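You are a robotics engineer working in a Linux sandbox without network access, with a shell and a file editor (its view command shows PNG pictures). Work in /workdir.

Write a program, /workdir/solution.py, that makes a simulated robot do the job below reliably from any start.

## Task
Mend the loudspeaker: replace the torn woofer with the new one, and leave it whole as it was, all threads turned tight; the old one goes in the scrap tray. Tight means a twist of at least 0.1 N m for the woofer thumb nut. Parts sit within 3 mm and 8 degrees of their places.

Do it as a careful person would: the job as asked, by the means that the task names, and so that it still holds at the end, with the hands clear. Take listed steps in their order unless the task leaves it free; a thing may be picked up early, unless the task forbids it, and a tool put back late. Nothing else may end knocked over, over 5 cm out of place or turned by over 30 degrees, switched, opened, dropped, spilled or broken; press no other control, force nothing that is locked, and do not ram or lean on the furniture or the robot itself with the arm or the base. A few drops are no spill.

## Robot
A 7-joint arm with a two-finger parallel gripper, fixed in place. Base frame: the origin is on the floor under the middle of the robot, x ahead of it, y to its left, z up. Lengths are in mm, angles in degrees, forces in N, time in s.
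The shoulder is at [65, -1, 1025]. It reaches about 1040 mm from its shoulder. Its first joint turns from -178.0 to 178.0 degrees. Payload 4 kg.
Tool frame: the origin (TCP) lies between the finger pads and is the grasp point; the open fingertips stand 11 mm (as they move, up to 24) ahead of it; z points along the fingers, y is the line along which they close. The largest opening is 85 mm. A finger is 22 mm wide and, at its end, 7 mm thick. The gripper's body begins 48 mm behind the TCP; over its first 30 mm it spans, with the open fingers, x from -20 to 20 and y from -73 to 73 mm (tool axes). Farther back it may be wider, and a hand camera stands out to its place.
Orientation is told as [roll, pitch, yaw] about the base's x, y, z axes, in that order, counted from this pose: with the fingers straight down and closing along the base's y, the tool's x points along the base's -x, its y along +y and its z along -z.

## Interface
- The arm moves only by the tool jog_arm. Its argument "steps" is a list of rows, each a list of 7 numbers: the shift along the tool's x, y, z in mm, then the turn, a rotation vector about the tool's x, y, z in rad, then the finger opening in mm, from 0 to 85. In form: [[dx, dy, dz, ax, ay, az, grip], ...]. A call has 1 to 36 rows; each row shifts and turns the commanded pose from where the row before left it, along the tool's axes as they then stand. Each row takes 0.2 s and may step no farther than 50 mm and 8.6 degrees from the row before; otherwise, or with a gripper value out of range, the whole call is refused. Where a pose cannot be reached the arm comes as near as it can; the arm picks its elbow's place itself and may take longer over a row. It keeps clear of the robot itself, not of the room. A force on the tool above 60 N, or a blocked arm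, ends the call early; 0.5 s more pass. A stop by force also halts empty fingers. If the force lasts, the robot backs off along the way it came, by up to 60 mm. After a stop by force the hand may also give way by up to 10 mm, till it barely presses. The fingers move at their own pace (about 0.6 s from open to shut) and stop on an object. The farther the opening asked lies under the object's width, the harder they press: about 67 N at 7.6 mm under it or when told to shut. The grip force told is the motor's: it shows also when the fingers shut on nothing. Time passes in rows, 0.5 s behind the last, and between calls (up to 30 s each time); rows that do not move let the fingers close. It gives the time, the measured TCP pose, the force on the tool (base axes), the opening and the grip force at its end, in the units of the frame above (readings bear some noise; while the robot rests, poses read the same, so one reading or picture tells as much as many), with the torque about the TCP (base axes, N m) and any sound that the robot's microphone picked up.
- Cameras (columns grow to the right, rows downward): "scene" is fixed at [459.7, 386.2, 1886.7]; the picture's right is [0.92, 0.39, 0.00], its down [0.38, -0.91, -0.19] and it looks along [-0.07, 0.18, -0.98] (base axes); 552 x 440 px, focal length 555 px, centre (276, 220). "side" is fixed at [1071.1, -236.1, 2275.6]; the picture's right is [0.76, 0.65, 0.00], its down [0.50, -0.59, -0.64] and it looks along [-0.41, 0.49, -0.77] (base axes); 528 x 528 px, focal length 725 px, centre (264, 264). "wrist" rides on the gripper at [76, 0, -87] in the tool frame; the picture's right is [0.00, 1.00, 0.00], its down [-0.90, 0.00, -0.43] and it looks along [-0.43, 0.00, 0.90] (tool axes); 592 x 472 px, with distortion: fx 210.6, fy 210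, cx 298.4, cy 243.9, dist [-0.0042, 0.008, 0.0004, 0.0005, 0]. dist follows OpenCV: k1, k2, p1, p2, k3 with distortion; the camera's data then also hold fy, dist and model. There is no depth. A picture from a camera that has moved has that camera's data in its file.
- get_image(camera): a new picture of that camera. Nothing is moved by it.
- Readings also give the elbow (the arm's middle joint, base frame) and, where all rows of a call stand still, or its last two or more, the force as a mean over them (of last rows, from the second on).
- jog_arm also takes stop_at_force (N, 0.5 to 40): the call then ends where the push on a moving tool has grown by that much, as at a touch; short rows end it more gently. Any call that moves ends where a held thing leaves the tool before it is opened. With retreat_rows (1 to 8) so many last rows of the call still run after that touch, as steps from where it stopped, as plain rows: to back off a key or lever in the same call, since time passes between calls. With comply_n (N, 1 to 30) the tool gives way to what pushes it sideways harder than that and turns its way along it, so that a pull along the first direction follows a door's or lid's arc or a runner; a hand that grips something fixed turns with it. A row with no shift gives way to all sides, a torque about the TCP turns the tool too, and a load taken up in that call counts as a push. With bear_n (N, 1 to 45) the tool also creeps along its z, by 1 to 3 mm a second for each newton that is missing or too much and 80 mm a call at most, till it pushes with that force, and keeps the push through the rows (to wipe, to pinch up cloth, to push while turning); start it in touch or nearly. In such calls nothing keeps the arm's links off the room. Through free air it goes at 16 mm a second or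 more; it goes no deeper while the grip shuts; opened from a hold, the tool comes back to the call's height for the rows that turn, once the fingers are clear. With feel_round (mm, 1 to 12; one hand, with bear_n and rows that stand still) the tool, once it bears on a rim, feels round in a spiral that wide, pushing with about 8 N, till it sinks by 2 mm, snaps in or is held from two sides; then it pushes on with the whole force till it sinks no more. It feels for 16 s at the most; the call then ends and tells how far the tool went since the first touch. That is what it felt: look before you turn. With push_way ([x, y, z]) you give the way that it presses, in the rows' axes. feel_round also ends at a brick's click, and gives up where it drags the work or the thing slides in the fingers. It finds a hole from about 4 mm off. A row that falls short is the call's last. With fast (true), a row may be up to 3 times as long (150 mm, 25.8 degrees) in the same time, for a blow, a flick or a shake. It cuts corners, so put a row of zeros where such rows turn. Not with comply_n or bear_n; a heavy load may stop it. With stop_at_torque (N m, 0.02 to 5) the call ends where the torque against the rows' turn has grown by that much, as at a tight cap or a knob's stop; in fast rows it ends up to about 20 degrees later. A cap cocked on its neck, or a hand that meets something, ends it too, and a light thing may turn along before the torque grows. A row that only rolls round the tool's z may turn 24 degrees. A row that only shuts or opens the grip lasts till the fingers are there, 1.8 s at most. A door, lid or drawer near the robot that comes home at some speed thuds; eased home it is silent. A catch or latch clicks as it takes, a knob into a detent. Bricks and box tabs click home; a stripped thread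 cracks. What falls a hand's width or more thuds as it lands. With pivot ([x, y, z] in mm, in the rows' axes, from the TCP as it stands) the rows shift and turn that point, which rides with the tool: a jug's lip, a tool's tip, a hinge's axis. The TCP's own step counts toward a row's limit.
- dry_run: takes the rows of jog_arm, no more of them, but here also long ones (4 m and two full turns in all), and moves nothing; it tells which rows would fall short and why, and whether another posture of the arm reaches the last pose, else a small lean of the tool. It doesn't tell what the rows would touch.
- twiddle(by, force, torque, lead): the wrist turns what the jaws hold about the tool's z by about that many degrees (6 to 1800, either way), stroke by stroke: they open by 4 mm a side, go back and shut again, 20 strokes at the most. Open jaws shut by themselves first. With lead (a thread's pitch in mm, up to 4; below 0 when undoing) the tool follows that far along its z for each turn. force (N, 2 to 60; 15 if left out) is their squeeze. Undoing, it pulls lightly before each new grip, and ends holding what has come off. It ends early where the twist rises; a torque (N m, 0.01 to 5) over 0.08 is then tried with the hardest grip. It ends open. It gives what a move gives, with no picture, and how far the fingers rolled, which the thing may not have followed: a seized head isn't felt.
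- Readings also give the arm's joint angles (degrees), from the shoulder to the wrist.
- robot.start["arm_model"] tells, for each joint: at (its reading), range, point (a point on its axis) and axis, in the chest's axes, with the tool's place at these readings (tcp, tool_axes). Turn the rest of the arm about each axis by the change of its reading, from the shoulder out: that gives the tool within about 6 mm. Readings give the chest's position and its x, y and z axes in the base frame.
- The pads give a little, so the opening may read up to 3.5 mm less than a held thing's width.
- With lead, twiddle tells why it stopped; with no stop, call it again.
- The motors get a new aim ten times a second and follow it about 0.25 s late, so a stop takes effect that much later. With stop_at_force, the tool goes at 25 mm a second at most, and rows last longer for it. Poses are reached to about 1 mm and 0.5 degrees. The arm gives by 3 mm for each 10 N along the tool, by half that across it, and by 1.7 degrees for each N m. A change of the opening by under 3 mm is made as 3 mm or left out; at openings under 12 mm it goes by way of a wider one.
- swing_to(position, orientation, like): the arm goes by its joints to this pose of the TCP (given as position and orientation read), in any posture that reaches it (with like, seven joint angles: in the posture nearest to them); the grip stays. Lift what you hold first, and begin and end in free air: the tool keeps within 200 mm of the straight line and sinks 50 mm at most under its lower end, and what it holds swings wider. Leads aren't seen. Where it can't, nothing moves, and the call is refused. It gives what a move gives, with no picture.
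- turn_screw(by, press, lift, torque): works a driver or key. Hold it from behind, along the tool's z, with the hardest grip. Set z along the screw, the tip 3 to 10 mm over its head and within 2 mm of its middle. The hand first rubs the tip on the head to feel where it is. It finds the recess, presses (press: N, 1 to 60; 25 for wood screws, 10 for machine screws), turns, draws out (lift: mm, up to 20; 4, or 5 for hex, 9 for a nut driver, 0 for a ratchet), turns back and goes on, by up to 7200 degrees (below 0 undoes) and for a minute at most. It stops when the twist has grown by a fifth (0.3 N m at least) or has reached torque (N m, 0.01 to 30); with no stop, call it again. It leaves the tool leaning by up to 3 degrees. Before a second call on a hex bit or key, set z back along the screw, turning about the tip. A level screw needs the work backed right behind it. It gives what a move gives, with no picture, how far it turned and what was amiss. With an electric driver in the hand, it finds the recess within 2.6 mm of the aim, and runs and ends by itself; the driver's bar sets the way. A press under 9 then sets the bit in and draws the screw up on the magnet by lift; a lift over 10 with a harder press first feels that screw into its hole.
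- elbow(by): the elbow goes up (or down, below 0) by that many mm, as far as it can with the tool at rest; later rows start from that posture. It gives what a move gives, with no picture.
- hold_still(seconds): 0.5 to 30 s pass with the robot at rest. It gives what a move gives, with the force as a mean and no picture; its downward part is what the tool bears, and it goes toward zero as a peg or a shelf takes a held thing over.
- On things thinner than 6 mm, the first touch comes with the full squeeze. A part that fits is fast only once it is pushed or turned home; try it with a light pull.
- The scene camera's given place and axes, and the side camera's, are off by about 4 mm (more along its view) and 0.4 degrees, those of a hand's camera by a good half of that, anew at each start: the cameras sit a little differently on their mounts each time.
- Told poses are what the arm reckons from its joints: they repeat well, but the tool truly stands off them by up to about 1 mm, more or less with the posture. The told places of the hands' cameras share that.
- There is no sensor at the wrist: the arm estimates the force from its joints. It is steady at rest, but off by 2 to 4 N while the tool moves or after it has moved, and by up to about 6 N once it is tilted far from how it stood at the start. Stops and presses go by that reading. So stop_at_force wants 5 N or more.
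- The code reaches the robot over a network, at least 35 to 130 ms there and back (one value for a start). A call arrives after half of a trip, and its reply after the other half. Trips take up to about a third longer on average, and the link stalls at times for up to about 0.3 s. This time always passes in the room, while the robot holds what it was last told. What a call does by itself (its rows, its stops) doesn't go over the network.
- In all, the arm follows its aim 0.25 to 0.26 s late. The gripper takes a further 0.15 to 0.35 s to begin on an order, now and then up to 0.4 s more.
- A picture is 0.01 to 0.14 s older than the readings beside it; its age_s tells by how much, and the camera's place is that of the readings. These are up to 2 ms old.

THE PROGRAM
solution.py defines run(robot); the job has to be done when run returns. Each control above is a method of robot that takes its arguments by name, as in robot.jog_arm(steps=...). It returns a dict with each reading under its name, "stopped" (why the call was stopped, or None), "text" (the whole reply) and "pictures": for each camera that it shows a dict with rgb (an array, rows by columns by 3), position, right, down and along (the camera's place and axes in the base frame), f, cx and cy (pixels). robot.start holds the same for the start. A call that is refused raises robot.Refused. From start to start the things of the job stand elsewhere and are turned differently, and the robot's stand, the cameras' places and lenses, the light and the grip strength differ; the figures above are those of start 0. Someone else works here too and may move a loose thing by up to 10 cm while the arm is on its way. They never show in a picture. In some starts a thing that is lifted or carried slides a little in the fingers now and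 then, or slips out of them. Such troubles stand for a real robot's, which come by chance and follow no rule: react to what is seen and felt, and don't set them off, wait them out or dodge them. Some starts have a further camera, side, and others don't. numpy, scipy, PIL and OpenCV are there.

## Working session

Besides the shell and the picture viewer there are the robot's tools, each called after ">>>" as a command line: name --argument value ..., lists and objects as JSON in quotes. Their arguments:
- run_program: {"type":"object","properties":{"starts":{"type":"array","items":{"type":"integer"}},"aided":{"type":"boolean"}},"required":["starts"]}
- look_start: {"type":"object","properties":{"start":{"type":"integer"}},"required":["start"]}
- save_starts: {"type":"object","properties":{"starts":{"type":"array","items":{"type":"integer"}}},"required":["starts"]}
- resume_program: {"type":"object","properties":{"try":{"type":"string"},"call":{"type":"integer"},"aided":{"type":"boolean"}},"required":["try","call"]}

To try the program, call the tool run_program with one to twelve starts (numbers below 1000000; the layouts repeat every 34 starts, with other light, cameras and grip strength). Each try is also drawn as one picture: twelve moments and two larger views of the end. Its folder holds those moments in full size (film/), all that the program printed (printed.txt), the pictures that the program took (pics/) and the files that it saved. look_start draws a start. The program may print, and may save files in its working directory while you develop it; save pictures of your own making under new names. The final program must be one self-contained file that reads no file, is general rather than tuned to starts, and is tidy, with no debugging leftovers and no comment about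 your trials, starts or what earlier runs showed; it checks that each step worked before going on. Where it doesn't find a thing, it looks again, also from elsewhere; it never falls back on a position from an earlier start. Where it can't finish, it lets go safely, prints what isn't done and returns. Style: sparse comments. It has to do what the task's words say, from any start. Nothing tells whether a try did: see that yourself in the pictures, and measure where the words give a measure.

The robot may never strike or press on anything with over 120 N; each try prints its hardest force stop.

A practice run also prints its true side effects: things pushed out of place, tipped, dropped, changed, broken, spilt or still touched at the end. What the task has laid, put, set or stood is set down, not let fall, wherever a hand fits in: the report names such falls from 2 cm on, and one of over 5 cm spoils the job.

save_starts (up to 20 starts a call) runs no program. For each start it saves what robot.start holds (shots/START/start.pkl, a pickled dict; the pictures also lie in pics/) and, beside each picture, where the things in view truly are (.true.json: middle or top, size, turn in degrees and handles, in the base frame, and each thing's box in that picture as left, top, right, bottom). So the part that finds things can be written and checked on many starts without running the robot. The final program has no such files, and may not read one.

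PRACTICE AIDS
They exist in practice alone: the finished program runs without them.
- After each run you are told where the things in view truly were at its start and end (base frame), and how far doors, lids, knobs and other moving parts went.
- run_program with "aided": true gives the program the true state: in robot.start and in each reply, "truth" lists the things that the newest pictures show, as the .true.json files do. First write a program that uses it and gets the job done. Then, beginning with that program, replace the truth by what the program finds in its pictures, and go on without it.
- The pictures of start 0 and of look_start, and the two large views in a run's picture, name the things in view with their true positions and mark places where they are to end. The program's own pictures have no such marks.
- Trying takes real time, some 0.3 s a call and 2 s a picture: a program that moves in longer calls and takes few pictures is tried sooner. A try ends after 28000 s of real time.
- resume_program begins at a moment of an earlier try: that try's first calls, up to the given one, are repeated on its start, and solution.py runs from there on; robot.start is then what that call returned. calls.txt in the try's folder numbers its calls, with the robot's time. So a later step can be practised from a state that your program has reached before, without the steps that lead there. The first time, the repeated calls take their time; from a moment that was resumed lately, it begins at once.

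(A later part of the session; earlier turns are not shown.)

```bash
cd /workdir && cat src/b_arm.py && cat src/c_job.py
```

```text
# ---------------------------------------------------------------- the arm

class Trouble(Exception):
    """A step did not work."""


class Dropped(Trouble):
    """What the fingers held is gone."""


FLIP = np.array([[0, 1, 0, 0], [1, 0, 0, 0], [0, 0, -1, 0], [0, 0, 0, 1]], float)
PITCH = 0.8
STROKE = 300.0


class Arm:
    def __init__(self, robot):
        self.robot, self.grip, self.holding = robot, 85.0, False
        self.mount = np.zeros(6)
        self.read(robot.start)
        self.aim = self.hand
        self.lens = between(self.hand, camera_pose(robot.start['pictures']['wrist']))
        model = robot.start['arm_model']
        shoulder, elbow, wrist = (np.array(model['point'][i]) for i in (1, 3, 5))
        self.shoulder = np.add(robot.start['chest position'], [*model['point'][0][:2], shoulder[2]])
        self.span = np.linalg.norm(elbow - shoulder) + np.linalg.norm(wrist - elbow)
        self.length = np.linalg.norm(wrist - model['tcp'])

    def read(self, reply):
        self.reply, self.gap, self.roll = reply, reply['finger_gap'], reply['joint angles'][6]
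        self.hand = pose(*reply['position'])
        self.hand[:3, :3] = Rotation.from_euler('xyz', reply['orientation'], degrees=True).as_matrix()
        self.hand = self.hand @ pose(yaw=90)
        if self.holding and 'left the tool' in reply['text']:
            self.holding, self.aim = False, self.hand
            raise Dropped('it slipped out of the fingers')
        return reply

    def call(self, name, **arguments):
        reply = self.read(getattr(self.robot, name)(**arguments))
        self.aim = self.hand
        return reply

    def look(self):
        self.read(self.robot.hold_still(seconds=0.5))
        view = View(self.robot.get_image(camera='wrist')['pictures']['wrist'], self.hand, self.lens, self.gap)
        view.camera = view.mounted(self.mount)
        return view

    def bearing(self, T):
        x, y = T[:2, 3] - self.shoulder[:2]
        return np.degrees(np.arctan2(y, x))

    def slack(self, T):
        """How much farther than to T the arm could stretch."""
        return self.span - np.linalg.norm(apply(T, [0, 0, self.length]) - self.shoulder)

    def within_reach(self, T):
        inward = self.shoulder[:2] - T[:2, 3]
        while self.slack(T) < 8:
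            T = shifted(T, *(4 * inward / np.linalg.norm(inward)))
        return T

    def rows(self, start, goal, step):
        """Rows along the straight line, turning the way that keeps the last joint off its stops."""
        (*p, yaw, tilt), (*q, end_yaw, end_tilt) = parts(start), parts(goal)
        swing = wrap(self.bearing(goal) - self.bearing(start))
        turn = wrap(self.roll + end_yaw - yaw - swing) - self.roll + swing
        n = int(max(apart(start, goal) / step, (abs(turn) + np.linalg.norm(end_tilt - tilt)) / 8.4)) + 1
        way = [pose(*(p + f * np.subtract(q, p)), yaw + f * turn, tilt + f * (end_tilt - tilt))
               for f in np.linspace(0, 1, n + 1)]
        steps = [FLIP @ between(A, B) @ FLIP for A, B in zip(way, way[1:])]
        return [[*D[:3, 3], *Rotation.from_matrix(D[:3, :3]).as_rotvec(), self.grip] for D in steps]

    def jog(self, rows, **options):
        """Runs the rows; true if they were cut short."""
        for i in range(0, len(rows), 36):
            reply = self.read(self.robot.jog_arm(steps=np.array(rows[i:i + 36], float).tolist(), **options))
            if reply['stopped'] or 'out of reach' in reply['text']:
                self.aim = self.hand
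                return True
        return False

    def move(self, goal, grip=None, step=45.0):
        self.grip = self.grip if grip is None else grip
        rows, self.aim = self.rows(self.aim, goal, step), goal
        if self.jog(rows) and apart(self.hand, goal) > 5:
            raise Trouble('the arm was stopped on its way')

    def rise(self, z, step=45.0):
        if self.aim[2, 3] < z:
            self.move(shifted(self.aim, z=z - self.aim[2, 3]), step=step)

    def trim(self, tolerance=0.4):
        """Works off what is left between the aim and the hand, coming to it from above each time."""
        still = [[0, 0, 0, 0, 0, 0, self.grip]] * 2
        self.jog(still)
        for gain in (1.0, 0.7, 0.7, 0.5, 0.5):
            *miss, yaw, tilt = parts(between(self.hand, self.aim))
            if max(np.hypot(*miss[:2]), abs(miss[2]) / 3, 1.5 * abs(yaw), np.linalg.norm(tilt)) < tolerance:
                break
            goal = self.hand @ pose(*gain * np.array([*miss, yaw]), gain * tilt)
            above = goal @ pose(z=2.9)
            self.jog(self.rows(self.hand, above, 45) + self.rows(above, goal, 1) + still)

    def touch(self, goal, force=7.0, step=1.5):
        """Goes toward goal until something pushes back; true if something did."""
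        rows, self.aim = self.rows(self.aim, goal, step), goal
        return self.jog(rows, stop_at_force=force)

    def bear(self, force, rows=3, **options):
        return self.call('jog_arm', steps=[[0, 0, 0, 0, 0, 0, self.grip]] * rows, bear_n=force, **options)

    def fingers(self, opening):
        self.grip = opening
        self.jog([[0, 0, 0, 0, 0, 0, opening]])

    def release(self, opening):
        self.holding = False
        self.fingers(opening)

    def stroke(self, degrees, grip, lift=0.0, before=0.0, after=0.0, **options):
        """Sets the fingers and turns the hand about its own axis, anticlockwise seen from above."""
        n = int(abs(degrees) / 25.5) + 1
        rows = [[0, 0, -before, 0, 0, 0, self.grip]] * bool(before) + [[0, 0, 0, 0, 0, 0, grip]]
        rows += [[0, 0, -lift / n, 0, 0, -np.radians(degrees) / n, grip]] * n
        rows += [[0, 0, -after, 0, 0, 0, grip]] * bool(after)
        self.grip, self.aim = grip, self.aim @ pose(z=before + lift + after, yaw=degrees)
        return self.jog(rows, fast=True, **options)

    def swing(self, bearing, yaw):
        """Goes by the joints to a high pose in that direction, elbow up."""
        a = np.radians(bearing)
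        place = self.shoulder + [430 * np.cos(a), 430 * np.sin(a), 95]
        self.call('swing_to', position=place.tolist(), orientation=[0, 0, float(wrap(yaw - 90))],
                  like=[float(bearing), 15, 0, 75, 0, 90, float(wrap(90 - bearing + yaw))])


# ---------------------------------------------------------------- the job

# grip: the TCP's height in the part's frame; period: the turn after which the part looks the same
Part = namedtuple('Part', 'name model period grip width opening')
THE_GUARD = Part('guard', GUARD, 180, 45.0, 8.0, 26.0)
OLD_WOOFER = Part('old woofer', FLANGE, 90, 19.0, 22.0, 38.0)
NEW_WOOFER = Part('new woofer', np.vstack([FLANGE, CONE]), 90, 19.0, 22.0, 38.0)
THE_NUT = Part('nut', NUT, 0, 32.0, 17.2, 26.0)
THE_TRAY = Part('tray', TRAY, 90, 0, 0, 0)

SPEAKER_TOP = 859.0
BOARD, TRAY_FLOOR, MAGNET = -100.0, -96.0, 50.0
FLANGE_TOP, SOCKET_TOP, THREAD_START, STUD_TOP = 3.0, 5.0, 9.0, 16.0
CLEAR = 95.0


class Job:
    def __init__(self, robot):
        self.robot, self.arm = robot, Arm(robot)
        self.speaker = self.held = self.guard = self.new_woofer = None
        self.nuts = {}

    def at(self, x=0.0, y=0.0, z=0.0, yaw=0.0):
        return self.speaker @ pose(x, y, z, yaw)

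    def local(self, T):
        return between(self.speaker, T)[:3, 3]

    def go(self, goal, grip=None, height=CLEAR):
        """Takes the empty hand up, across and down."""
        arm = self.arm
        top = max(SPEAKER_TOP + height, goal[2, 3])
        arm.rise(top)
        arm.move(shifted(goal, z=top - goal[2, 3]), grip)
        if top > goal[2, 3]:
            arm.move(goal)

    def view_from(self, x, y, z, yaw=0.0):
        self.go(self.arm.within_reach(self.at(x, y, z, yaw) @ pose(y=-25)), 85, min(z, CLEAR) if z > 60 else CLEAR)
        return self.arm.look()

    # ------------------------------------------------------------ finding things

    def find_speaker(self):
        arm, whole = self.arm, np.vstack([GUARD, PANEL, TWEETER])
        views = [View(p) for name, p in self.robot.start['pictures'].items() if name != 'wrist']
        for bearing in wrap(arm.bearing(arm.hand) + np.array([-50, 50, -100, 100, 0, 0])):
            places = grid([*arm.shoulder[:2], SPEAKER_TOP], 850, 6)
            found = []
            for view in views:
                uv = view.project(places)
                seen = places[((uv > 0) & (uv < view.clear.shape[::-1])).all(1)]
                found += [fit([view], whole, T, reach=4) for T in
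                          search([view], whole, [pose(yaw=a) for a in range(0, 360, 6)], seen, 3.5, 4)]
            self.speaker, share = max(found, key=lambda f: f[1])
            if share > 0.5:
                arm.swing(arm.bearing(self.speaker), parts(self.speaker)[3])
                view = self.view_from(0, 0, 190)
                turns = [pose(yaw=parts(self.speaker)[3] + a) for a in (-4, 0, 4, 180)]
                T = search([view], whole, turns, grid(self.speaker[:3, 3], 60, 3), 3)[0]
                T, share = fit([view], whole, T, FREE)
                self.speaker = pose(*T[:2, 3], SPEAKER_TOP, parts(T)[3])
                if share > 0.45 and self.calibrate(np.vstack([GUARD, TWEETER]), 95, 70):
                    return
            arm.rise(arm.shoulder[2] + 95)
            with suppress(self.robot.Refused):
                arm.swing(bearing, bearing - 90)
            views = [arm.look(), View(self.robot.get_image(camera='scene')['pictures']['scene'])]
        raise Trouble('the loudspeaker was not found')

    def calibrate(self, model, height, turn):
        """Measures the speaker and the wrist camera's mount together, from three sides."""
        views = [self.view_from(0, 0, height, yaw) for yaw in (turn, -turn, 0)]
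        mount = self.arm.mount.copy()
        speaker, share = fit(views, model, self.speaker, reach=10, mount=mount)
        if share > 0.55:
            self.speaker, self.arm.mount = speaker, mount
        return share > 0.55

    def track_speaker(self, view):
        speaker, share = fit([view], SPEAKER, self.speaker, reach=6)
        if share > 0.45:
            self.speaker = speaker
        return share > 0.45

    def spot(self, part, views, near, radius):
        """The part's pose if it stands level at the height of near, within radius of it."""
        turns = [pose(yaw=a) for a in range(0, part.period or 1, 4)]
        spread = 3.0 if part.period else 1.5
        leeway = (50, 50, 5, 3, 3, 20) if part is THE_GUARD else LEVEL
        found = [fit(views, part.model, T, leeway, 8 if part.period else 4)
                 for T in search(views, part.model, turns, grid(near[:3, 3], radius, 1.3 * spread), spread, 5)]
        T, share = max(found, key=lambda f: f[1])
        return T if share > 0.45 else None

    def find(self, part, near, radius=130):
        x, y, z = self.local(near)
        views = []
        for dx, height in ((0, 0), (40, 30), (-40, 60)):
            views.append(self.view_from(x + dx, y, max(z + part.grip + 75, 45) + height))
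            T = self.spot(part, views, near, radius)
            if T is not None:
                return T
        raise Trouble(f'the {part.name} was not found')

    # ------------------------------------------------------------ handling things

    def facing(self, part, T):
        """Of the poses in which the part looks the same, the one most nearly square to the speaker."""
        yaw = parts(between(self.speaker, T))[3]
        return T @ pose(yaw=(wrap(yaw, part.period) if part.period else 0) - yaw)

    def take(self, part, T, grasp=np.eye(4)):
        """Grips the part that was seen at T, following it if it is no longer quite there."""
        arm = self.arm
        for _ in range(4):
            T = self.facing(part, T)
            self.go(T @ pose(z=part.grip + 34) @ grasp, part.opening)
            view = arm.look()
            now, share = fit([view], part.model, T, (50, 50, 1, 1, 1, 20) if part.period else LEVEL)
            if share < 0.4:
                T = self.find(part, T)
                continue
            far, T = apart(T, now) > 4, self.facing(part, now)
            if far:
                continue
            goal = T @ pose(z=part.grip) @ grasp
            arm.move(T @ pose(z=20) @ between(T, goal))
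            arm.trim(0.6)
            if not arm.touch(goal, 12, 5) or apart(arm.hand, goal) < 4:
                arm.fingers(0 if part.period else 10)
                if abs(arm.gap - part.width) < 3:
                    arm.holding, self.held = True, between(arm.hand, T)
                    self.held[0, 3] = 0
                    return T
                arm.fingers(part.opening)
            arm.move(goal @ pose(z=34))
            T = self.find(part, T)
        raise Trouble(f'the {part.name} could not be gripped')

    def check_grip(self, part, view):
        """Measures how the part sits in the fingers; gives how far it has shifted there."""
        leeway = (0.3, 4, 3, 3, 0.3, 2) if part.period else (1, 4, 1e-3, 1e-3, 1e-3, 1e-3)
        T, share = fit([view], part.model, view.hand @ self.held, leeway, 8)
        if share < 0.3:
            return np.inf
        before, self.held = self.held, between(view.hand, T)
        return apart(before, self.held)

    def holding_at(self, T):
        return T @ np.linalg.inv(self.held)

    def carry(self, *way, step=30.0):
        for T in way:
            self.arm.move(self.holding_at(T), step=step)

    def height(self):
        """Of the held part over the speaker's top."""
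        return (self.arm.hand @ self.held)[2, 3] - SPEAKER_TOP

    def set_down(self, part, T, doubt=8.0):
        arm = self.arm
        self.carry(shifted(T, z=doubt))
        arm.touch(self.holding_at(shifted(T, z=-doubt - 4)))
        T = arm.hand @ self.held
        arm.release(part.opening)
        arm.move(arm.aim @ pose(z=34))
        return T

    def seat(self, goal, rim, bottom):
        """Lowers the held part into or over its counterpart, which it meets at the height rim."""
        arm = self.arm
        for _ in range(2):
            self.carry(shifted(goal, z=rim + 2))
            arm.trim()
            arm.touch(self.holding_at(shifted(goal, z=bottom - 4)), step=1.0)
            if self.height() > bottom + 2.5:
                arm.bear(8, feel_round=4)
            if self.height() < bottom + 2.5:
                return True
            arm.move(shifted(arm.aim, z=4))
        return False

    # ------------------------------------------------------------ the steps

    def remove_guard(self):
        arm = self.arm
        self.new_woofer = self.find(NEW_WOOFER, self.at(-220, 0, BOARD + MAGNET), 170)
        x, y, _ = self.local(self.new_woofer)
        x = min(-390, x - 81 - np.sqrt(max(115 ** 2 - max(y - 30, 0) ** 2, 0)))
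        self.take(THE_GUARD, self.speaker)
        self.carry(self.at(z=14), step=2)
        self.carry(self.at(-195, 0, 14), self.at(x, -55, -25))
        self.guard = self.set_down(THE_GUARD, self.at(x, -55, BOARD - 4.5))
        if not self.calibrate(SPEAKER, 75, 120):
            raise Trouble('the open loudspeaker was not seen clearly')

    def over_stud(self, corner, z, roll):
        """The hand's pose on a stud's axis, with the last joint at roll."""
        T = self.at(STUD * corner[0], STUD * corner[1], z)
        yaw = parts(self.arm.hand)[3] + roll - self.arm.roll + wrap(self.arm.bearing(T) - self.arm.bearing(self.arm.hand))
        return pose(*T[:3, 3], yaw)

    def remove_nut(self, corner):
        arm = self.arm
        self.track_speaker(self.view_from(0, 0, 75))
        self.go(self.over_stud(corner, 55, -STROKE / 2), 25, 70)
        arm.move(shifted(arm.aim, z=FLANGE_TOP + THE_NUT.grip - 55))
        arm.trim(0.5)
        lead, pull = PITCH * STROKE / 360, 3.5
        for stroke in range(16):
            z, lift = arm.aim[2, 3], lead * (stroke < 9)
            arm.stroke(STROKE, 13, lift, after=pull)
            if abs(arm.gap - THE_NUT.width) > 3:
                raise Trouble('a nut was not where it belongs')
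            if arm.hand[2, 3] > z + lift + 0.65 * pull:
                break
            arm.stroke(-STROKE, 25, before=-pull)
        else:
            raise Trouble('a nut does not come off')
        arm.holding, self.held = True, pose(z=-THE_NUT.grip, yaw=parts(between(arm.aim, self.speaker))[3])
        place = self.at(79 * corner[0], 42 * corner[1])
        self.carry(self.at(STUD * corner[0], STUD * corner[1], STUD_TOP + 4), step=5)
        self.carry(shifted(place, z=STUD_TOP + 4), step=10)
        self.nuts[corner] = self.set_down(THE_NUT, place, 3)

    def scrap_woofer(self):
        arm = self.arm
        tray = self.find(THE_TRAY, self.at(290, 0, TRAY_FLOOR))
        place = self.at(*self.local(tray)[:2], TRAY_FLOOR + MAGNET)
        for lean in range(0, 25, 4):
            grasp = pose(yaw=wrap(arm.bearing(place) - 90 - parts(self.speaker)[3])) @ pose(tilt=(lean, 0))
            if arm.slack(shifted(place, z=125 + OLD_WOOFER.grip) @ grasp) > 8:
                break
        self.take(OLD_WOOFER, self.speaker, grasp)
        self.carry(self.at(z=20), step=5)
        self.carry(self.at(z=MAGNET + 25), shifted(place, z=25 - TRAY_FLOOR))
        self.set_down(OLD_WOOFER, place)

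    def fit_woofer(self):
        arm = self.arm
        self.track_speaker(self.view_from(0, 0, 75))
        T = self.take(NEW_WOOFER, self.find(NEW_WOOFER, self.new_woofer))
        self.carry(shifted(T, z=25 - BOARD), self.at(-130, 0, MAGNET + 25), self.at(z=MAGNET + 25))
        self.check_grip(NEW_WOOFER, arm.look())
        self.carry(self.at(z=STUD_TOP + 10))
        self.check_grip(NEW_WOOFER, arm.look())
        if not self.seat(self.speaker, STUD_TOP, 0):
            raise Trouble('the new woofer does not go over the studs')
        arm.release(NEW_WOOFER.opening)

    def fit_nut(self, corner):
        arm = self.arm
        self.track_speaker(self.view_from(0, 0, 75))
        T = self.take(THE_NUT, self.nuts[corner])
        stud = self.at(STUD * corner[0], STUD * corner[1])
        self.carry(shifted(T, z=STUD_TOP + 4), shifted(stud, z=STUD_TOP + 4), step=10)
        self.check_grip(THE_NUT, arm.look())
        if not self.seat(stud, STUD_TOP, THREAD_START):
            raise Trouble('a nut does not go onto its stud')
        arm.holding = False
        axis = arm.hand
        lead = PITCH * STROKE / 360
        for stroke in range(12):
            if arm.stroke(-STROKE / 2 - arm.roll, 15, -1 - lead * (stroke < 9), stop_at_torque=0.2):
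                break
            arm.stroke(STROKE / 2 - arm.roll, 25, 1)
        arm.fingers(25)
        arm.move(self.over_stud(corner, FLANGE_TOP + THE_NUT.grip, 0))
        arm.trim(0.5)
        for _ in range(3):
            if 'rose to the torque' in arm.call('twiddle', by=1080, lead=PITCH, torque=0.25)['text']:
                break
        else:
            raise Trouble('a nut does not get tight')
        arm.grip = 26

    def fit_guard(self):
        arm = self.arm
        self.track_speaker(self.view_from(0, 0, 75))
        T = self.take(THE_GUARD, self.find(THE_GUARD, self.guard))
        x, y, _ = self.local(T)
        self.carry(shifted(T, z=10), self.at(x, y, -25), self.at(-200, 0, 14), self.at(z=14))
        self.check_grip(THE_GUARD, arm.look())
        if not self.seat(self.speaker, SOCKET_TOP, 0):
            raise Trouble('the guard does not go into its sockets')
        for force in (15, 30, 45):
            if 'snap' in arm.bear(force, 8)['text']:
                break
        arm.bear(2)
        arm.release(THE_GUARD.opening)

    def steps(self):
        order = [(-1, -1), (1, 1), (-1, 1), (1, -1)]
        return ([('finding the loudspeaker', self.find_speaker), ('taking the guard off', self.remove_guard)]
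                + [(f'undoing nut {i}', lambda c=c: self.remove_nut(c)) for i, c in enumerate(order, 1)]
                + [('scrapping the old woofer', self.scrap_woofer), ('fitting the new woofer', self.fit_woofer)]
                + [(f'tightening nut {i}', lambda c=c: self.fit_nut(c)) for i, c in enumerate(order, 1)]
                + [('fitting the guard', self.fit_guard)])


def run(robot):
    job = Job(robot)
    steps = job.steps()
    for i, (_, step) in enumerate(steps):
        try:
            step()
        except (Trouble, robot.Refused) as trouble:
            print(f'Stopped: {trouble}. Not done:', ', '.join(name for name, _ in steps[i:]))
            return
    job.view_from(0, 0, 140)
    print('The loudspeaker is mended.')
```

```bash
cd /workdir && cat src/a_vision.py && cat dev/tail.py && cat dev/build.sh
```

```text
"""Replace the torn woofer of a loudspeaker.

Poses are 4x4 matrices in the base frame. The speaker's frame lies on its top, in the middle of the
woofer, with x toward the tweeter; a fitted guard and a fitted woofer have that same frame. The
hand's frame lies at the TCP: the fingers close along x, the camera is toward y, and z points back.
"""
from collections import namedtuple
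from contextlib import suppress

import cv2
import numpy as np
from scipy.spatial.transform import Rotation


def pose(x=0.0, y=0.0, z=0.0, yaw=0.0, tilt=(0.0, 0.0)):
    """A turn about z, then a tilt (rotation vector about x and y, degrees), at x, y, z."""
    T = np.eye(4)
    T[:3, :3] = (Rotation.from_rotvec([*tilt, 0], degrees=True)
                 * Rotation.from_rotvec([0, 0, yaw], degrees=True)).as_matrix()
    T[:3, 3] = x, y, z
    return T


def parts(T):
    """The arguments of pose that give T."""
    axis = np.array([-T[1, 2], T[0, 2]])
    tilt = axis / max(np.linalg.norm(axis), 1e-9) * slant(T)
    level = pose(tilt=-tilt) @ T
    return (*T[:3, 3], np.degrees(np.arctan2(level[1, 0], level[0, 0])), tilt)


def slant(T):
    return np.degrees(np.arccos(np.clip(T[2, 2], -1, 1)))


def wrap(angle, period=360.0):
    return (angle + period / 2) % period - period / 2


def apply(T, points):
    return np.asarray(points, float) @ T[:3, :3].T + T[:3, 3]


def shifted(T, x=0.0, y=0.0, z=0.0):
    return pose(x, y, z) @ T


def between(A, B):
    return np.linalg.inv(A) @ B


def apart(A, B):
    return np.linalg.norm(A[:3, 3] - B[:3, 3])


# ---------------------------------------------------------------- the parts' outlines
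# A row is a point of an edge: place, outward normal, height of the wall under it, +1 where the
# inside is the brighter side and -1 where it is the darker, and the colour channel that shows it.

GREY, YELLOW, RED = range(3)
CORNERS = [(1, 1), (1, -1), (-1, -1), (-1, 1)]
STUD = 52.0


def edge_rows(xy, z, out, wall, sign, channel):
    n = len(xy)
    return np.column_stack([xy, np.full(n, z), np.broadcast_to(out, (n, 2)), np.zeros(n),
                            np.tile([wall, sign, channel], (n, 1))])


def ring(x, y, z, radius, n, wall=0.0, sign=1, channel=GREY):
    """A round edge; a radius below zero makes it a hole's."""
    a = (np.arange(n) + 0.5) * 2 * np.pi / n
    out = np.column_stack([np.cos(a), np.sin(a)])
    return edge_rows([x, y] + radius * out, z, out, wall, sign, channel)


def side(a, b, z, n, wall=0.0, sign=1, channel=GREY):
    """A straight edge with the inside on its left."""
    d = np.subtract(b, a)
    xy = a + d * (np.arange(n)[:, None] + 0.5) / n
    return edge_rows(xy, z, [d[1], -d[0]] / np.linalg.norm(d), wall, sign, channel)


def box(x0, x1, y0, y1, z, nx, ny, **kind):
    c = [(x0, y0), (x1, y0), (x1, y1), (x0, y1)]
    return np.vstack([side(c[i], c[(i + 1) % 4], z, (nx, ny)[i % 2], **kind) for i in range(4)])


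TWEETER = ring(130, 0, 3.3, 31.4, 40)
PANEL = box(-88, 168, -83, 83, 0, 30, 16, sign=-1, channel=RED)
SOCKETS = np.vstack([ring(76 * a, 80 * b, 5.2, r, 16) for a, b in CORNERS for r in (7.4, -4.2)])
SPEAKER = np.vstack([TWEETER, PANEL, SOCKETS])
GUARD = np.vstack([box(x - 4, x + 4, -73, 73, 37.7, 0, 16, wall=7.7) for x in (-76, -38, 0, 38, 76)]
                  + [box(-81, 81, y - 5, y + 5, 37.7, 20, 2, wall=7.7) for y in (-80, 80)])
FLANGE = np.vstack([box(-63, 63, -63, 63, 3, 12, 12), ring(0, 0, 11, 52.3, 40, wall=8, sign=-1),
                    ring(0, 0, 11, -43.7, 40, wall=7, sign=-1)]
                   + [ring(STUD * a, STUD * b, 3, -3.5, 10) for a, b in CORNERS])
CONE = ring(0, 0, 11, -43.7, 40, wall=7, sign=-1, channel=YELLOW)
NUT = np.vstack([ring(0, 0, 20, 8.9, 24), ring(0, 0, 20, -2.5, 12)])
TRAY = box(-83, 83, -83, 83, 20, 16, 16, wall=20, channel=RED)


def moved(model, T):
    return np.column_stack([apply(T, model[:, :3]), model[:, 3:6] @ T[:3, :3].T, model[:, 6:]])


def outline(model, T, eye):
    """Points, outward normals and tangents of a model at T, as its outline shows from eye."""
    P, out = apply(T, model[:, :3]), model[:, 3:6] @ T[:3, :3].T
    faces_eye = ((eye - P) * out).sum(1) > 0
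    return P - np.outer(model[:, 6] * faces_eye, T[:3, 2]), out, np.cross(T[:3, 2], out)


# ---------------------------------------------------------------- pictures

def camera_pose(picture):
    return np.vstack([np.column_stack([picture[k] for k in ('right', 'down', 'along', 'position')]), [0, 0, 0, 1]])


def finger_tip(gap):
    return np.interp(gap, [26, 40, 60, 85], [24, 22.3, 19, 11])


class View:
    """A picture without lens distortion. Those of the wrist camera know the hand's pose too."""

    def __init__(self, picture, hand=None, lens=None, gap=None):
        self.K = np.array([[picture['f'], 0, picture['cx']],
                           [0, picture.get('fy', picture['f']), picture['cy']], [0, 0, 1]], float)
        rgb = np.sqrt(np.asarray(picture['rgb'], np.float32) / 255)
        self.clear = np.ones(rgb.shape[:2], np.uint8)
        if picture.get('dist') is not None:
            dist = np.array(picture['dist'], float)
            rgb, self.clear = cv2.undistort(rgb, self.K, dist), cv2.undistort(self.clear, self.K, dist)
        r, g, b = cv2.split(rgb)
        self.image = cv2.merge([(r + g + b) / 3, (r + g) / 2 - b, r - g])
        self.told = camera_pose(picture) if hand is None else hand @ lens
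        self.camera, self.hand = self.told, hand
        self.clear = cv2.erode(self.clear, np.ones((7, 7), np.uint8), borderValue=0)
        if hand is not None:
            self.mask_gripper(gap)

    def mask_gripper(self, gap):
        x, tip = gap / 2, -finger_tip(gap)
        hulls = [[(w, y, z) for w in (-45, 45) for y in (-30, 26) for z in (48, 80)]]
        for s in (-1, 1):
            hulls.append([(s * w, y, z) for w in (x - 1, x + 12) for y in (-14, 16) for z in (tip, 60)])
            hulls.append([(s * w, y, z) for y in (-17, 17)
                          for w, z in ((x, tip + 40), (x + 24, tip + 34), (82, 64), (x, 75))])
        for hull in hulls:
            corners = self.project(apply(self.hand, hull))
            cv2.fillConvexPoly(self.clear, cv2.convexHull(corners.astype(np.int32)), 0)

    def mounted(self, error):
        """The camera's pose, given the error of its mount (mm and degrees, hand axes)."""
        R = self.hand[:3, :3]
        camera = shifted(self.told, *(R @ error[:3]))
        camera[:3, :3] = Rotation.from_rotvec(R @ error[3:], degrees=True).as_matrix() @ camera[:3, :3]
        return camera

    def project(self, points, camera=None):
        camera = self.camera if camera is None else camera
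        q = (points - camera[:3, 3]) @ camera[:3, :3] @ self.K.T
        return q[..., :2] / np.maximum(q[..., 2:], 1.0)

    def sample(self, image, uv):
        uv = uv.astype(np.float32)
        return cv2.remap(image, uv[..., 0], uv[..., 1], cv2.INTER_LINEAR)

    def edge_maps(self, centre, half, cell, spread, channels):
        """Per channel and direction, how clearly an edge runs there on the level plane through centre."""
        g = np.arange(-half, half + cell, cell)
        uv = self.project(np.dstack([*np.meshgrid(g, g), np.zeros((len(g),) * 2)]) + centre)
        plan, clear = self.sample(self.image, uv), self.sample(self.clear, uv) > 0
        maps = np.zeros((3, 16, len(g), len(g)), np.float32)
        reach = np.ones((2 * int(round(spread / cell)) + 1,) * 2, np.uint8)
        for c in channels:
            smooth = cv2.GaussianBlur(plan[..., c], (0, 0), 0.8)
            gy, gx = np.gradient(smooth)
            size = np.sqrt(gx ** 2 + gy ** 2 + 0.008 ** 2)
            for k in range(16):
                fall = -(gx * np.cos(k * np.pi / 8) + gy * np.sin(k * np.pi / 8)) / size
                best = cv2.dilate((np.clip(fall, 0, 1) ** 4 * clear).astype(np.float32), reach)
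                maps[c, k] = np.where(clear, cv2.GaussianBlur(best, (0, 0), 0.6 * spread / cell), 0.25)
        return maps

    def find_edges(self, model, T, reach):
        """Looks across each point of the outline for its edge, up to reach pixels away."""
        P, out, along = outline(model, T, self.camera[:3, 3])
        uv = self.project(P)
        tangent = self.project(P + 0.3 * along) - uv
        tangent /= np.maximum(np.linalg.norm(tangent, axis=1, keepdims=True), 1e-9)
        normal = tangent[:, ::-1] * [1, -1]
        normal *= np.sign(((self.project(P + 0.3 * out) - uv) * normal).sum(1, keepdims=True))
        s, rows = np.arange(-reach - 1, reach + 1.1, 0.5), np.arange(len(P))
        across = uv[:, None] + normal[:, None] * s[:, None]
        profile = sum(self.sample(self.image, across + k * tangent[:, None]) for k in (-1, 0, 1)) / 3
        profile = profile[rows, :, model[:, 8].astype(int)] * model[:, 7:8]
        fall, s = profile[:, :-2] - profile[:, 2:], s[2:-2]
        before, at, after = fall[:, :-2], fall[:, 1:-1], fall[:, 2:]
        peak = at * ((at >= before) & (at > after))
        i = np.argmax(peak * np.exp(-0.5 * (s / reach) ** 2), 1)
        a, b, c = before[rows, i], at[rows, i], after[rows, i]
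        offset = np.clip(s[i] + 0.25 * (a - c) / np.minimum(a - 2 * b + c, -1e-6), -reach, reach)
        visible = self.sample(self.clear, uv[:, None])[:, 0] > 0
        weight = visible * np.clip((peak[rows, i] - 0.01) / 0.03, 0, 1)
        return apply(np.linalg.inv(T), P), uv + normal * offset[:, None], normal, weight, offset, visible


def search(views, model, turns, places, spread, keep=1):
    """Tries each of the turns at each of the places; gives the poses whose outlines match best."""
    places = np.asarray(places, np.float32)
    model = model[::max(1, len(model) // 90)]
    centre = (places.min(0) + places.max(0)) / 2 + [0, 0, np.median(model[:, 2])]
    half = np.ptp(places[:, :2], axis=0).max() / 2 + 1.3 * np.abs(model[:, :2]).max() + 10
    cell, channel = spread / 2, model[:, 8].astype(int)
    score = np.zeros((len(turns), len(places)), np.float32)
    for view in views:
        maps, eye = view.edge_maps(centre, half, cell, spread, set(channel)), view.camera[:3, 3]
        n = maps.shape[-1]
        origin = ((eye - centre)[:2] + half) / cell + 0.5
        for i, turn in enumerate(turns):
            P, out, along = outline(model, shifted(turn, *places.mean(0)), eye)
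            ray = P - eye
            normal = np.cross(along, ray)[:, :2]
            normal *= (np.sign((np.cross(along, ray) * out).sum(1)) * model[:, 7])[:, None]
            layer = channel * 16 + np.round(np.arctan2(normal[:, 1], normal[:, 0]) * 8 / np.pi).astype(int) % 16
            x, y, z = (np.add.outer(places[:, k] - places[:, k].mean(), ray[:, k].astype(np.float32))
                       for k in range(3))
            scale = np.float32((centre[2] - eye[2]) / cell) / np.minimum(z, -1)
            u, v = (np.clip(q * scale + np.float32(o), 0, n - 1).astype(np.int32) for q, o in zip((x, y), origin))
            score[i] += maps.ravel()[(layer * n + v) * n + u].mean(1)
    best = []
    for index in np.argsort(-score, axis=None)[:400 * keep]:
        T = shifted(turns[index // len(places)], *places[index % len(places)])
        if all(apart(T, B) > 4 * spread or np.abs(T[:3, :3] - B[:3, :3]).max() > 0.4 for B in best):
            best.append(T)
            if len(best) == keep:
                break
    return best


def grid(centre, half, step, heights=(0,)):
    g = np.arange(-(half // step), half // step + 1) * step
    return np.array([(x, y, z) for x in g for y in g for z in heights if np.hypot(x, y) <= half]) + centre


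LEVEL = (50, 50, 1e-3, 1e-3, 1e-3, 20)
FREE = (50, 50, 20, 10, 10, 20)


def fit(views, model, start, leeway=LEVEL, reach=5, mount=None):
    """Pulls the model onto the pictures' edges; leeway is the doubt in each of its six freedoms.

    Gives the pose and the share of the outline that matches. With mount, the error of the wrist
    camera's mount is solved for as well and written back into it.
    """
    def place(x):
        return start @ pose(*x[:3], x[5], x[3:5])

    def misses(x):
        T = place(x)
        return np.concatenate([
            ((view.project(apply(T, P), None if mount is None else view.mounted(x[6:])) - uv) * normal).sum(1)
            for view, (P, uv, normal, *_) in zip(views, found)])

    x, doubt = np.zeros(6), np.array(leeway, float)
    if mount is not None:
        x, doubt = np.r_[x, mount], np.r_[doubt, 3, 3, 4, 0.3, 0.3, 0.3]
    for width in (*np.geomspace(reach, 2, 6), 2, 2):
        found = [view.find_edges(model, place(x), round(width)) for view in views]
        weight = np.concatenate([f[3] for f in found])
        for _ in range(2):
            r = misses(x)
            J = np.column_stack([misses(x + 1e-3 * d) - r for d in np.eye(len(x))]) / 1e-3
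            w = weight / (1 + (r / (0.25 * width)) ** 2)
            x = x - np.linalg.solve(J.T @ (J * w[:, None]) + np.diag(doubt ** -2.0), J.T @ (w * r) + x / doubt ** 2)
        if mount is not None:
            mount[:] = x[6:]
            for view in views:
                view.camera = view.mounted(mount)
    hits = (weight * (np.abs(misses(x)) < 1.0)).sum()
    return place(x), hits / max(sum(f[5].sum() for f in found), 0.5 * len(views) * len(model))


# ======== development harness (not part of the program) ========
import pickle as _pk, traceback as _tb, functools as _ft
_LOG = open('log.txt', 'w', buffering=1)
_J = {'job': None, 'n': 0}
def _log(*a): _LOG.write(' '.join(str(x) for x in a) + '\n')
_STD = ('time_s','position','orientation','force','ft_torque','finger_gap','finger_force','joint angles','elbow','chest','joints allow','mean force')
def _sh(T, rel=True):
    j = _J['job']
    if rel and j is not None and j.speaker is not None: T = between(j.speaker, T)
    p = parts(T); return '(%.1f %.1f %.1f y%.1f t%.1f,%.1f)' % (*p[:4], *p[4])
def _fmt(x):
    if isinstance(x, np.ndarray) and x.shape == (4, 4): return _sh(x)
    if isinstance(x, Part): return x.name
    if isinstance(x, np.ndarray): return 'arr%d' % len(x) if x.size > 8 else str(np.round(x, 2))
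    if isinstance(x, (tuple, list)): return '[' + ' '.join(_fmt(y) for y in x[:6]) + ']'
    if isinstance(x, (float, np.floating)): return '%.2f' % x
    if isinstance(x, View): return 'v%s' % getattr(x, 'n', '')
    return str(x)[:40]
class _Proxy:
    def __init__(s, r): s.r, s.start, s.Refused = r, r.start, r.Refused
    def __getattr__(s, name):
        def f(**kw):
            _J['n'] += 1
            try: rep = getattr(s.r, name)(**kw)
            except s.r.Refused as e:
                _log('  #%d' % _J['n'], name, 'REFUSED', e); raise
            if name == 'dry_run': _log('  #%d dry' % _J['n'], {k: v for k, v in rep.items() if k != 'truth'}); return rep
            if name == 'get_image': H = _J['job'].arm.hand
            else: H = pose(*rep['position']); H[:3, :3] = Rotation.from_euler('xyz', rep['orientation'], degrees=True).as_matrix(); H = H @ pose(yaw=90)
            ex = [x[:150] for x in rep['text'].split('\n') if not x.startswith(_STD)]
            o = ' '.join('%s=%s' % (k, _fmt(v)) for k, v in kw.items() if k != 'steps')
            j = _J['job']
            if name == 'get_image':
                _log('  #%d' % _J['n'], 'PIC', kw['camera'])
                if j is not None:
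                    p = dict(rep['pictures'][kw['camera']]); p['jpg'] = cv2.imencode('.png', p.pop('rgb')[..., ::-1])[1]
                    p.update(hand=H, lens=j.arm.lens, gap=j.arm.gap, mount=j.arm.mount.copy(), speaker=j.speaker, truth=rep.get('truth'))
                    _pk.dump(p, open('v%d.pkl' % _J['n'], 'wb'))
                    if rep.get('truth') and j.speaker is not None:
                        _log('     truth', ' '.join('%s%s/%d' % (t['name'].split()[0][:3] if 'nut' not in t['name'] else 'nut', tuple(int(round(c)) for c in apply(np.linalg.inv(j.speaker), t['centre'])), t['tilt']) for t in rep['truth'] if 'centre' in t and 'tilt' in t and 'board' not in t['name']).replace(', ', ','))
            else:
                _log('  #%d' % _J['n'], name[:3], len(kw.get('steps', [])), o, 't%.0f' % rep['time_s'], _sh(H), 'F', rep['force'], 'Tz', rep['ft_torque'][2], 'gap', rep['finger_gap'], rep['finger_force'], 'j7', rep['joint angles'][6], ex or '')
            return rep
        return f
def _wrap(f, name, pre):
    @_ft.wraps(f)
    def g(*a, **k):
        args = ' '.join(_fmt(x) for x in a if not isinstance(x, (Job, Arm)))
        if pre:
            _log('>', name, args, '#%d' % _J['n'])
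            if _J['job'] is not None: _pk.dump({k: v for k, v in vars(_J['job']).items() if k not in ('robot', 'arm')} | {'arm': {k: v for k, v in vars(_J['job'].arm).items() if k not in ('robot', 'reply')}}, open('state%d.pkl' % _J['n'], 'wb'))
        try: r = f(*a, **k)
        except Trouble as e:
            _log('! ', name, type(e).__name__, e); raise
        if r is not None or not pre: _log('   =', name, args if not pre else '', '->', _fmt(r), ('mount ' + _fmt(k['mount'])) if 'mount' in k else '', 'held ' + _sh(_J['job'].held, False) if name in ('check_grip', 'take') else '')
        return r
    return g
_STEPS = ('find_speaker', 'remove_guard', 'remove_nut', 'scrap_woofer', 'fit_woofer', 'fit_nut', 'fit_guard')
for _n in _STEPS: setattr(Job, _n, _wrap(getattr(Job, _n), _n, True))
for _n in ('calibrate', 'track_speaker', 'spot', 'find', 'take', 'check_grip', 'set_down', 'seat', 'hunt', 'stand_up', 'find_nut'):
    if hasattr(Job, _n): setattr(Job, _n, _wrap(getattr(Job, _n), _n, False))
_fit0 = fit
def fit(views, model, start, *a, **k):
    r = _fit0(views, model, start, *a, **k)
    _log('     fit', len(views), 'views', len(model), _sh(r[0]), 'q%.2f' % r[1], ('mount ' + _fmt(k['mount'])) if 'mount' in k else '')
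    return r
_init0 = Job.__init__
def _init(self, robot):
    _init0(self, robot); _J['job'] = self
Job.__init__ = _init
_run0 = run
def run(robot):
    try: _run0(_Proxy(robot))
    except Exception: _log(_tb.format_exc()); print(_tb.format_exc()[-600:])
#!/bin/bash
# build.sh [final | extra files...]
cd /workdir
cat src/a_vision.py src/b_arm.py src/c_job.py > solution.py
if [ "$1" != final ]; then cat dev/tail.py "$@" >> solution.py; fi
python3 -c "import ast;ast.parse(open('solution.py').read())" && wc -l solution.py
```

```bash
cd /workdir && for s in 0 5; do echo == $s; sed -n '/> remove_nut/,$p' runs/013_start$s/log.txt | cut -c1-200; done
```

```text
== 0
> remove_nut [-1 -1] #46
  #47 jog 1  t73 (0.5 -24.3 71.1 y0.0 t-0.4,0.3) F [0.5, 0.1, -0.8] Tz -0.06 gap 85.3 0.0 j7 8.3 
  #48 jog 1  t74 (0.5 -24.3 71.1 y0.0 t-0.4,0.3) F [0.5, 0.0, -0.8] Tz -0.06 gap 85.3 0.0 j7 8.3 
  #49 jog 1  t75 (0.5 -24.3 71.1 y0.0 t-0.4,0.3) F [0.5, 0.0, -0.8] Tz -0.06 gap 85.3 0.0 j7 8.3 
  #50 hol 0 seconds=0.50 t76 (0.5 -24.3 71.1 y0.0 t-0.4,0.3) F [0.5, 0.1, -0.8] Tz -0.07 gap 85.3 0.0 j7 8.3 
  #51 PIC wrist
     truth new(-231,22,-69)/0 nut(-52,-52,13)/0 nut(-51,52,13)/0 nut(52,-52,13)/0 nut(53,52,13)/0 spe(-428,-54,-85)/3 tor(0,0,-19)/0 lou(40,0,-43)/0 scr(305,14,-88)/0 pen(-199,206,-106)/90 pen(-223,20
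     fit 1 views 260 (-0.0 -0.1 -0.0 y-0.0 t0.0,0.0) q0.73 
   = track_speaker v -> True  
  #52 jog 19  t81 (-51.6 -51.0 66.3 y-153.9 t-0.1,0.4) F [-0.1, 0.4, -0.3] Tz 0.11 gap 24.4 0.0 j7 -132.5 
  #53 jog 1  t81 (-51.4 -51.7 50.8 y-153.9 t-0.1,0.4) F [0.4, -0.2, 1.5] Tz -0.02 gap 24.4 0.0 j7 -132.1 
  #54 jog 1  t82 (-51.7 -51.4 30.6 y-153.8 t-0.1,0.4) F [0.4, 0.1, 0.8] Tz 0.06 gap 24.4 0.1 j7 -131.7 
  #55 jog 2  t83 (-51.8 -51.4 30.8 y-153.8 t-0.1,0.4) F [0.3, 0.2, 1.0] Tz 0.06 gap 24.4 0.1 j7 -131.8 
  #56 jog 6  t85 (-52.1 -52.4 34.9 y-153.8 t0.0,-0.1) F [0.9, 0.2, 1.2] Tz 0.15 gap 24.4 0.2 j7 -132.1 
  #57 jog 14 fast=True t91 (-52.4 -52.3 35.4 y146.3 t-0.1,-0.0) F [-2.7, 1.3, -8.8] Tz 0.02 gap 17.6 25.4 j7 122.2 
  #58 jog 14 fast=True t97 (-51.7 -51.7 36.5 y-154.0 t0.0,-0.1) F [0.3, -0.1, 0.6] Tz 0.03 gap 25.2 0.1 j7 -111.4 
  #59 jog 14 fast=True t103 (-52.0 -52.0 37.4 y146.5 t-0.1,0.2) F [-0.9, 1.6, -8.1] Tz 0.07 gap 17.2 30.6 j7 119.3 
  #60 jog 14 fast=True t109 (-51.9 -51.5 37.8 y-154.0 t-0.1,-0.0) F [0.6, 0.9, 0.6] Tz -0.12 gap 25.2 0.0 j7 -110.7 
  #61 jog 14 fast=True t114 (-51.7 -51.9 38.6 y146.1 t-0.3,0.3) F [-0.9, 1.8, -6.4] Tz 0.03 gap 17.6 30.4 j7 123.4 
  #62 jog 14 fast=True t120 (-51.5 -51.6 39.0 y-153.8 t0.1,-0.0) F [0.2, -0.3, 1.2] Tz -0.03 gap 25.6 0.1 j7 -107.7 
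  #63 jog 14 fast=True t126 (-52.3 -52.3 40.0 y146.2 t-0.2,0.2) F [-1.9, 2.8, -6.1] Tz -0.04 gap 18.1 32.6 j7 119.5 
  #64 jog 3  t127 (-50.5 -51.2 61.4 y145.9 t0.4,-0.3) F [0.4, 0.9, 3.9] Tz 0.03 gap 12.4 1.8 j7 120.1 
  #65 jog 3  t128 (-52.1 -51.3 54.8 y146.0 t0.0,-0.1) F [0.3, 0.7, -0.1] Tz 0.05 gap 12.0 0.1 j7 120.0 ['stopped in row 1: the held thing left the tool; the commanded pose is now the measured one']
!  remove_nut Dropped it slipped out of the fingers
== 5
> remove_nut [-1 -1] #45
  #46 jog 1  t74 (1.2 -24.6 72.9 y-0.1 t0.1,0.2) F [-0.1, -2.1, -0.9] Tz 0.0 gap 85.2 0.1 j7 18.0 
  #47 jog 1  t75 (1.2 -24.6 72.9 y-0.1 t0.1,0.2) F [-0.1, -2.2, -0.8] Tz 0.0 gap 85.2 0.0 j7 18.0 
  #48 hol 0 seconds=0.50 t76 (1.2 -24.6 72.9 y-0.1 t0.1,0.2) F [-0.1, -2.2, -0.8] Tz 0.0 gap 85.2 0.3 j7 18.0 
  #49 PIC wrist
     truth new(-260,8,-69)/0 nut(-52,-52,13)/0 nut(-52,53,13)/0 nut(52,-51,13)/0 nut(52,52,13)/0 spe(-457,-54,-85)/3 tor(1,0,-19)/0 lou(40,1,-43)/0 scr(305,16,-88)/0 pen(-201,205,-106)/90 pen(-225,205
     fit 1 views 260 (0.0 -0.0 -0.0 y0.0 t0.0,0.0) q0.74 
   = track_speaker v -> True  
  #50 jog 20  t81 (-51.7 -51.6 67.3 y-162.3 t0.2,0.2) F [0.7, -2.0, -0.1] Tz -0.05 gap 25.6 0.1 j7 -132.1 
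  #51 jog 1  t82 (-51.2 -51.4 52.1 y-162.1 t0.2,0.2) F [-0.2, -3.3, -1.0] Tz 0.05 gap 25.6 0.0 j7 -130.7 
  #52 jog 1  t82 (-51.1 -52.1 31.4 y-162.1 t0.2,0.2) F [0.1, -2.2, -0.5] Tz 0.09 gap 25.6 0.0 j7 -129.0 
  #53 jog 2  t83 (-51.2 -52.1 31.9 y-162.1 t0.2,0.2) F [0.0, -2.1, -0.4] Tz 0.09 gap 25.6 0.0 j7 -129.0 
  #54 jog 6  t85 (-52.3 -51.6 34.9 y-162.1 t0.2,0.2) F [-0.8, -0.8, -0.8] Tz 0.09 gap 25.6 0.1 j7 -129.5 
  #55 jog 14 fast=True t91 (-51.3 -51.4 36.2 y138.1 t-0.4,0.1) F [1.0, -5.2, -11.4] Tz 0.0 gap 17.2 21.4 j7 95.3 
  #56 jog 14 fast=True t96 (-52.5 -51.2 36.7 y-162.2 t-0.0,0.1) F [-0.1, -2.3, -0.8] Tz 0.03 gap 25.6 0.1 j7 -93.1 
  #57 jog 14 fast=True t101 (-51.6 -51.7 37.0 y138.3 t-0.2,0.1) F [-2.5, -3.3, -11.3] Tz 0.14 gap 17.2 23.3 j7 92.4 
  #58 jog 14 fast=True t106 (-52.8 -51.4 37.5 y-162.0 t0.1,0.0) F [-0.8, -0.4, -0.1] Tz 0.12 gap 25.6 0.2 j7 -97.1 
  #59 jog 14 fast=True t112 (-51.3 -51.5 38.1 y138.3 t-0.4,0.2) F [-2.7, -3.2, -11.0] Tz -0.01 gap 17.2 23.4 j7 94.5 
  #60 jog 14 fast=True t117 (-52.1 -51.3 38.3 y-162.0 t0.0,-0.1) F [0.2, -1.4, -1.1] Tz 0.11 gap 25.6 0.1 j7 -91.4 
  #61 jog 14 fast=True t122 (-51.6 -51.9 39.2 y138.4 t-0.4,0.0) F [-2.3, -3.1, -12.7] Tz 0.05 gap 17.2 23.3 j7 92.4 
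  #62 jog 14 fast=True t128 (-52.5 -51.1 39.7 y-162.0 t-0.3,0.0) F [0.0, -1.7, -0.5] Tz 0.06 gap 25.6 0.0 j7 -92.0 
  #63 jog 14 fast=True t133 (-51.7 -51.9 40.6 y138.1 t-0.4,0.1) F [-2.9, -3.0, -12.0] Tz -0.04 gap 17.2 23.1 j7 92.2 
  #64 jog 14 fast=True t138 (-52.3 -51.5 41.2 y-162.0 t-0.0,0.1) F [-0.7, -1.4, -0.9] Tz 0.07 gap 25.6 0.1 j7 -92.8 
  #65 jog 14 fast=True t144 (-51.7 -52.0 41.8 y137.9 t-0.4,0.1) F [-1.0, -3.2, -13.0] Tz 0.09 gap 17.2 23.2 j7 96.5 
  #66 jog 2  t145 (-51.7 -50.6 56.3 y137.9 t0.1,-0.1) F [0.0, -1.7, 0.0] Tz 0.04 gap 11.2 0.1 j7 97.5 ['stopped in row 2: the held thing left the tool; the commanded pose is now the measured one']
!  remove_nut Dropped it slipped out of the fingers
```

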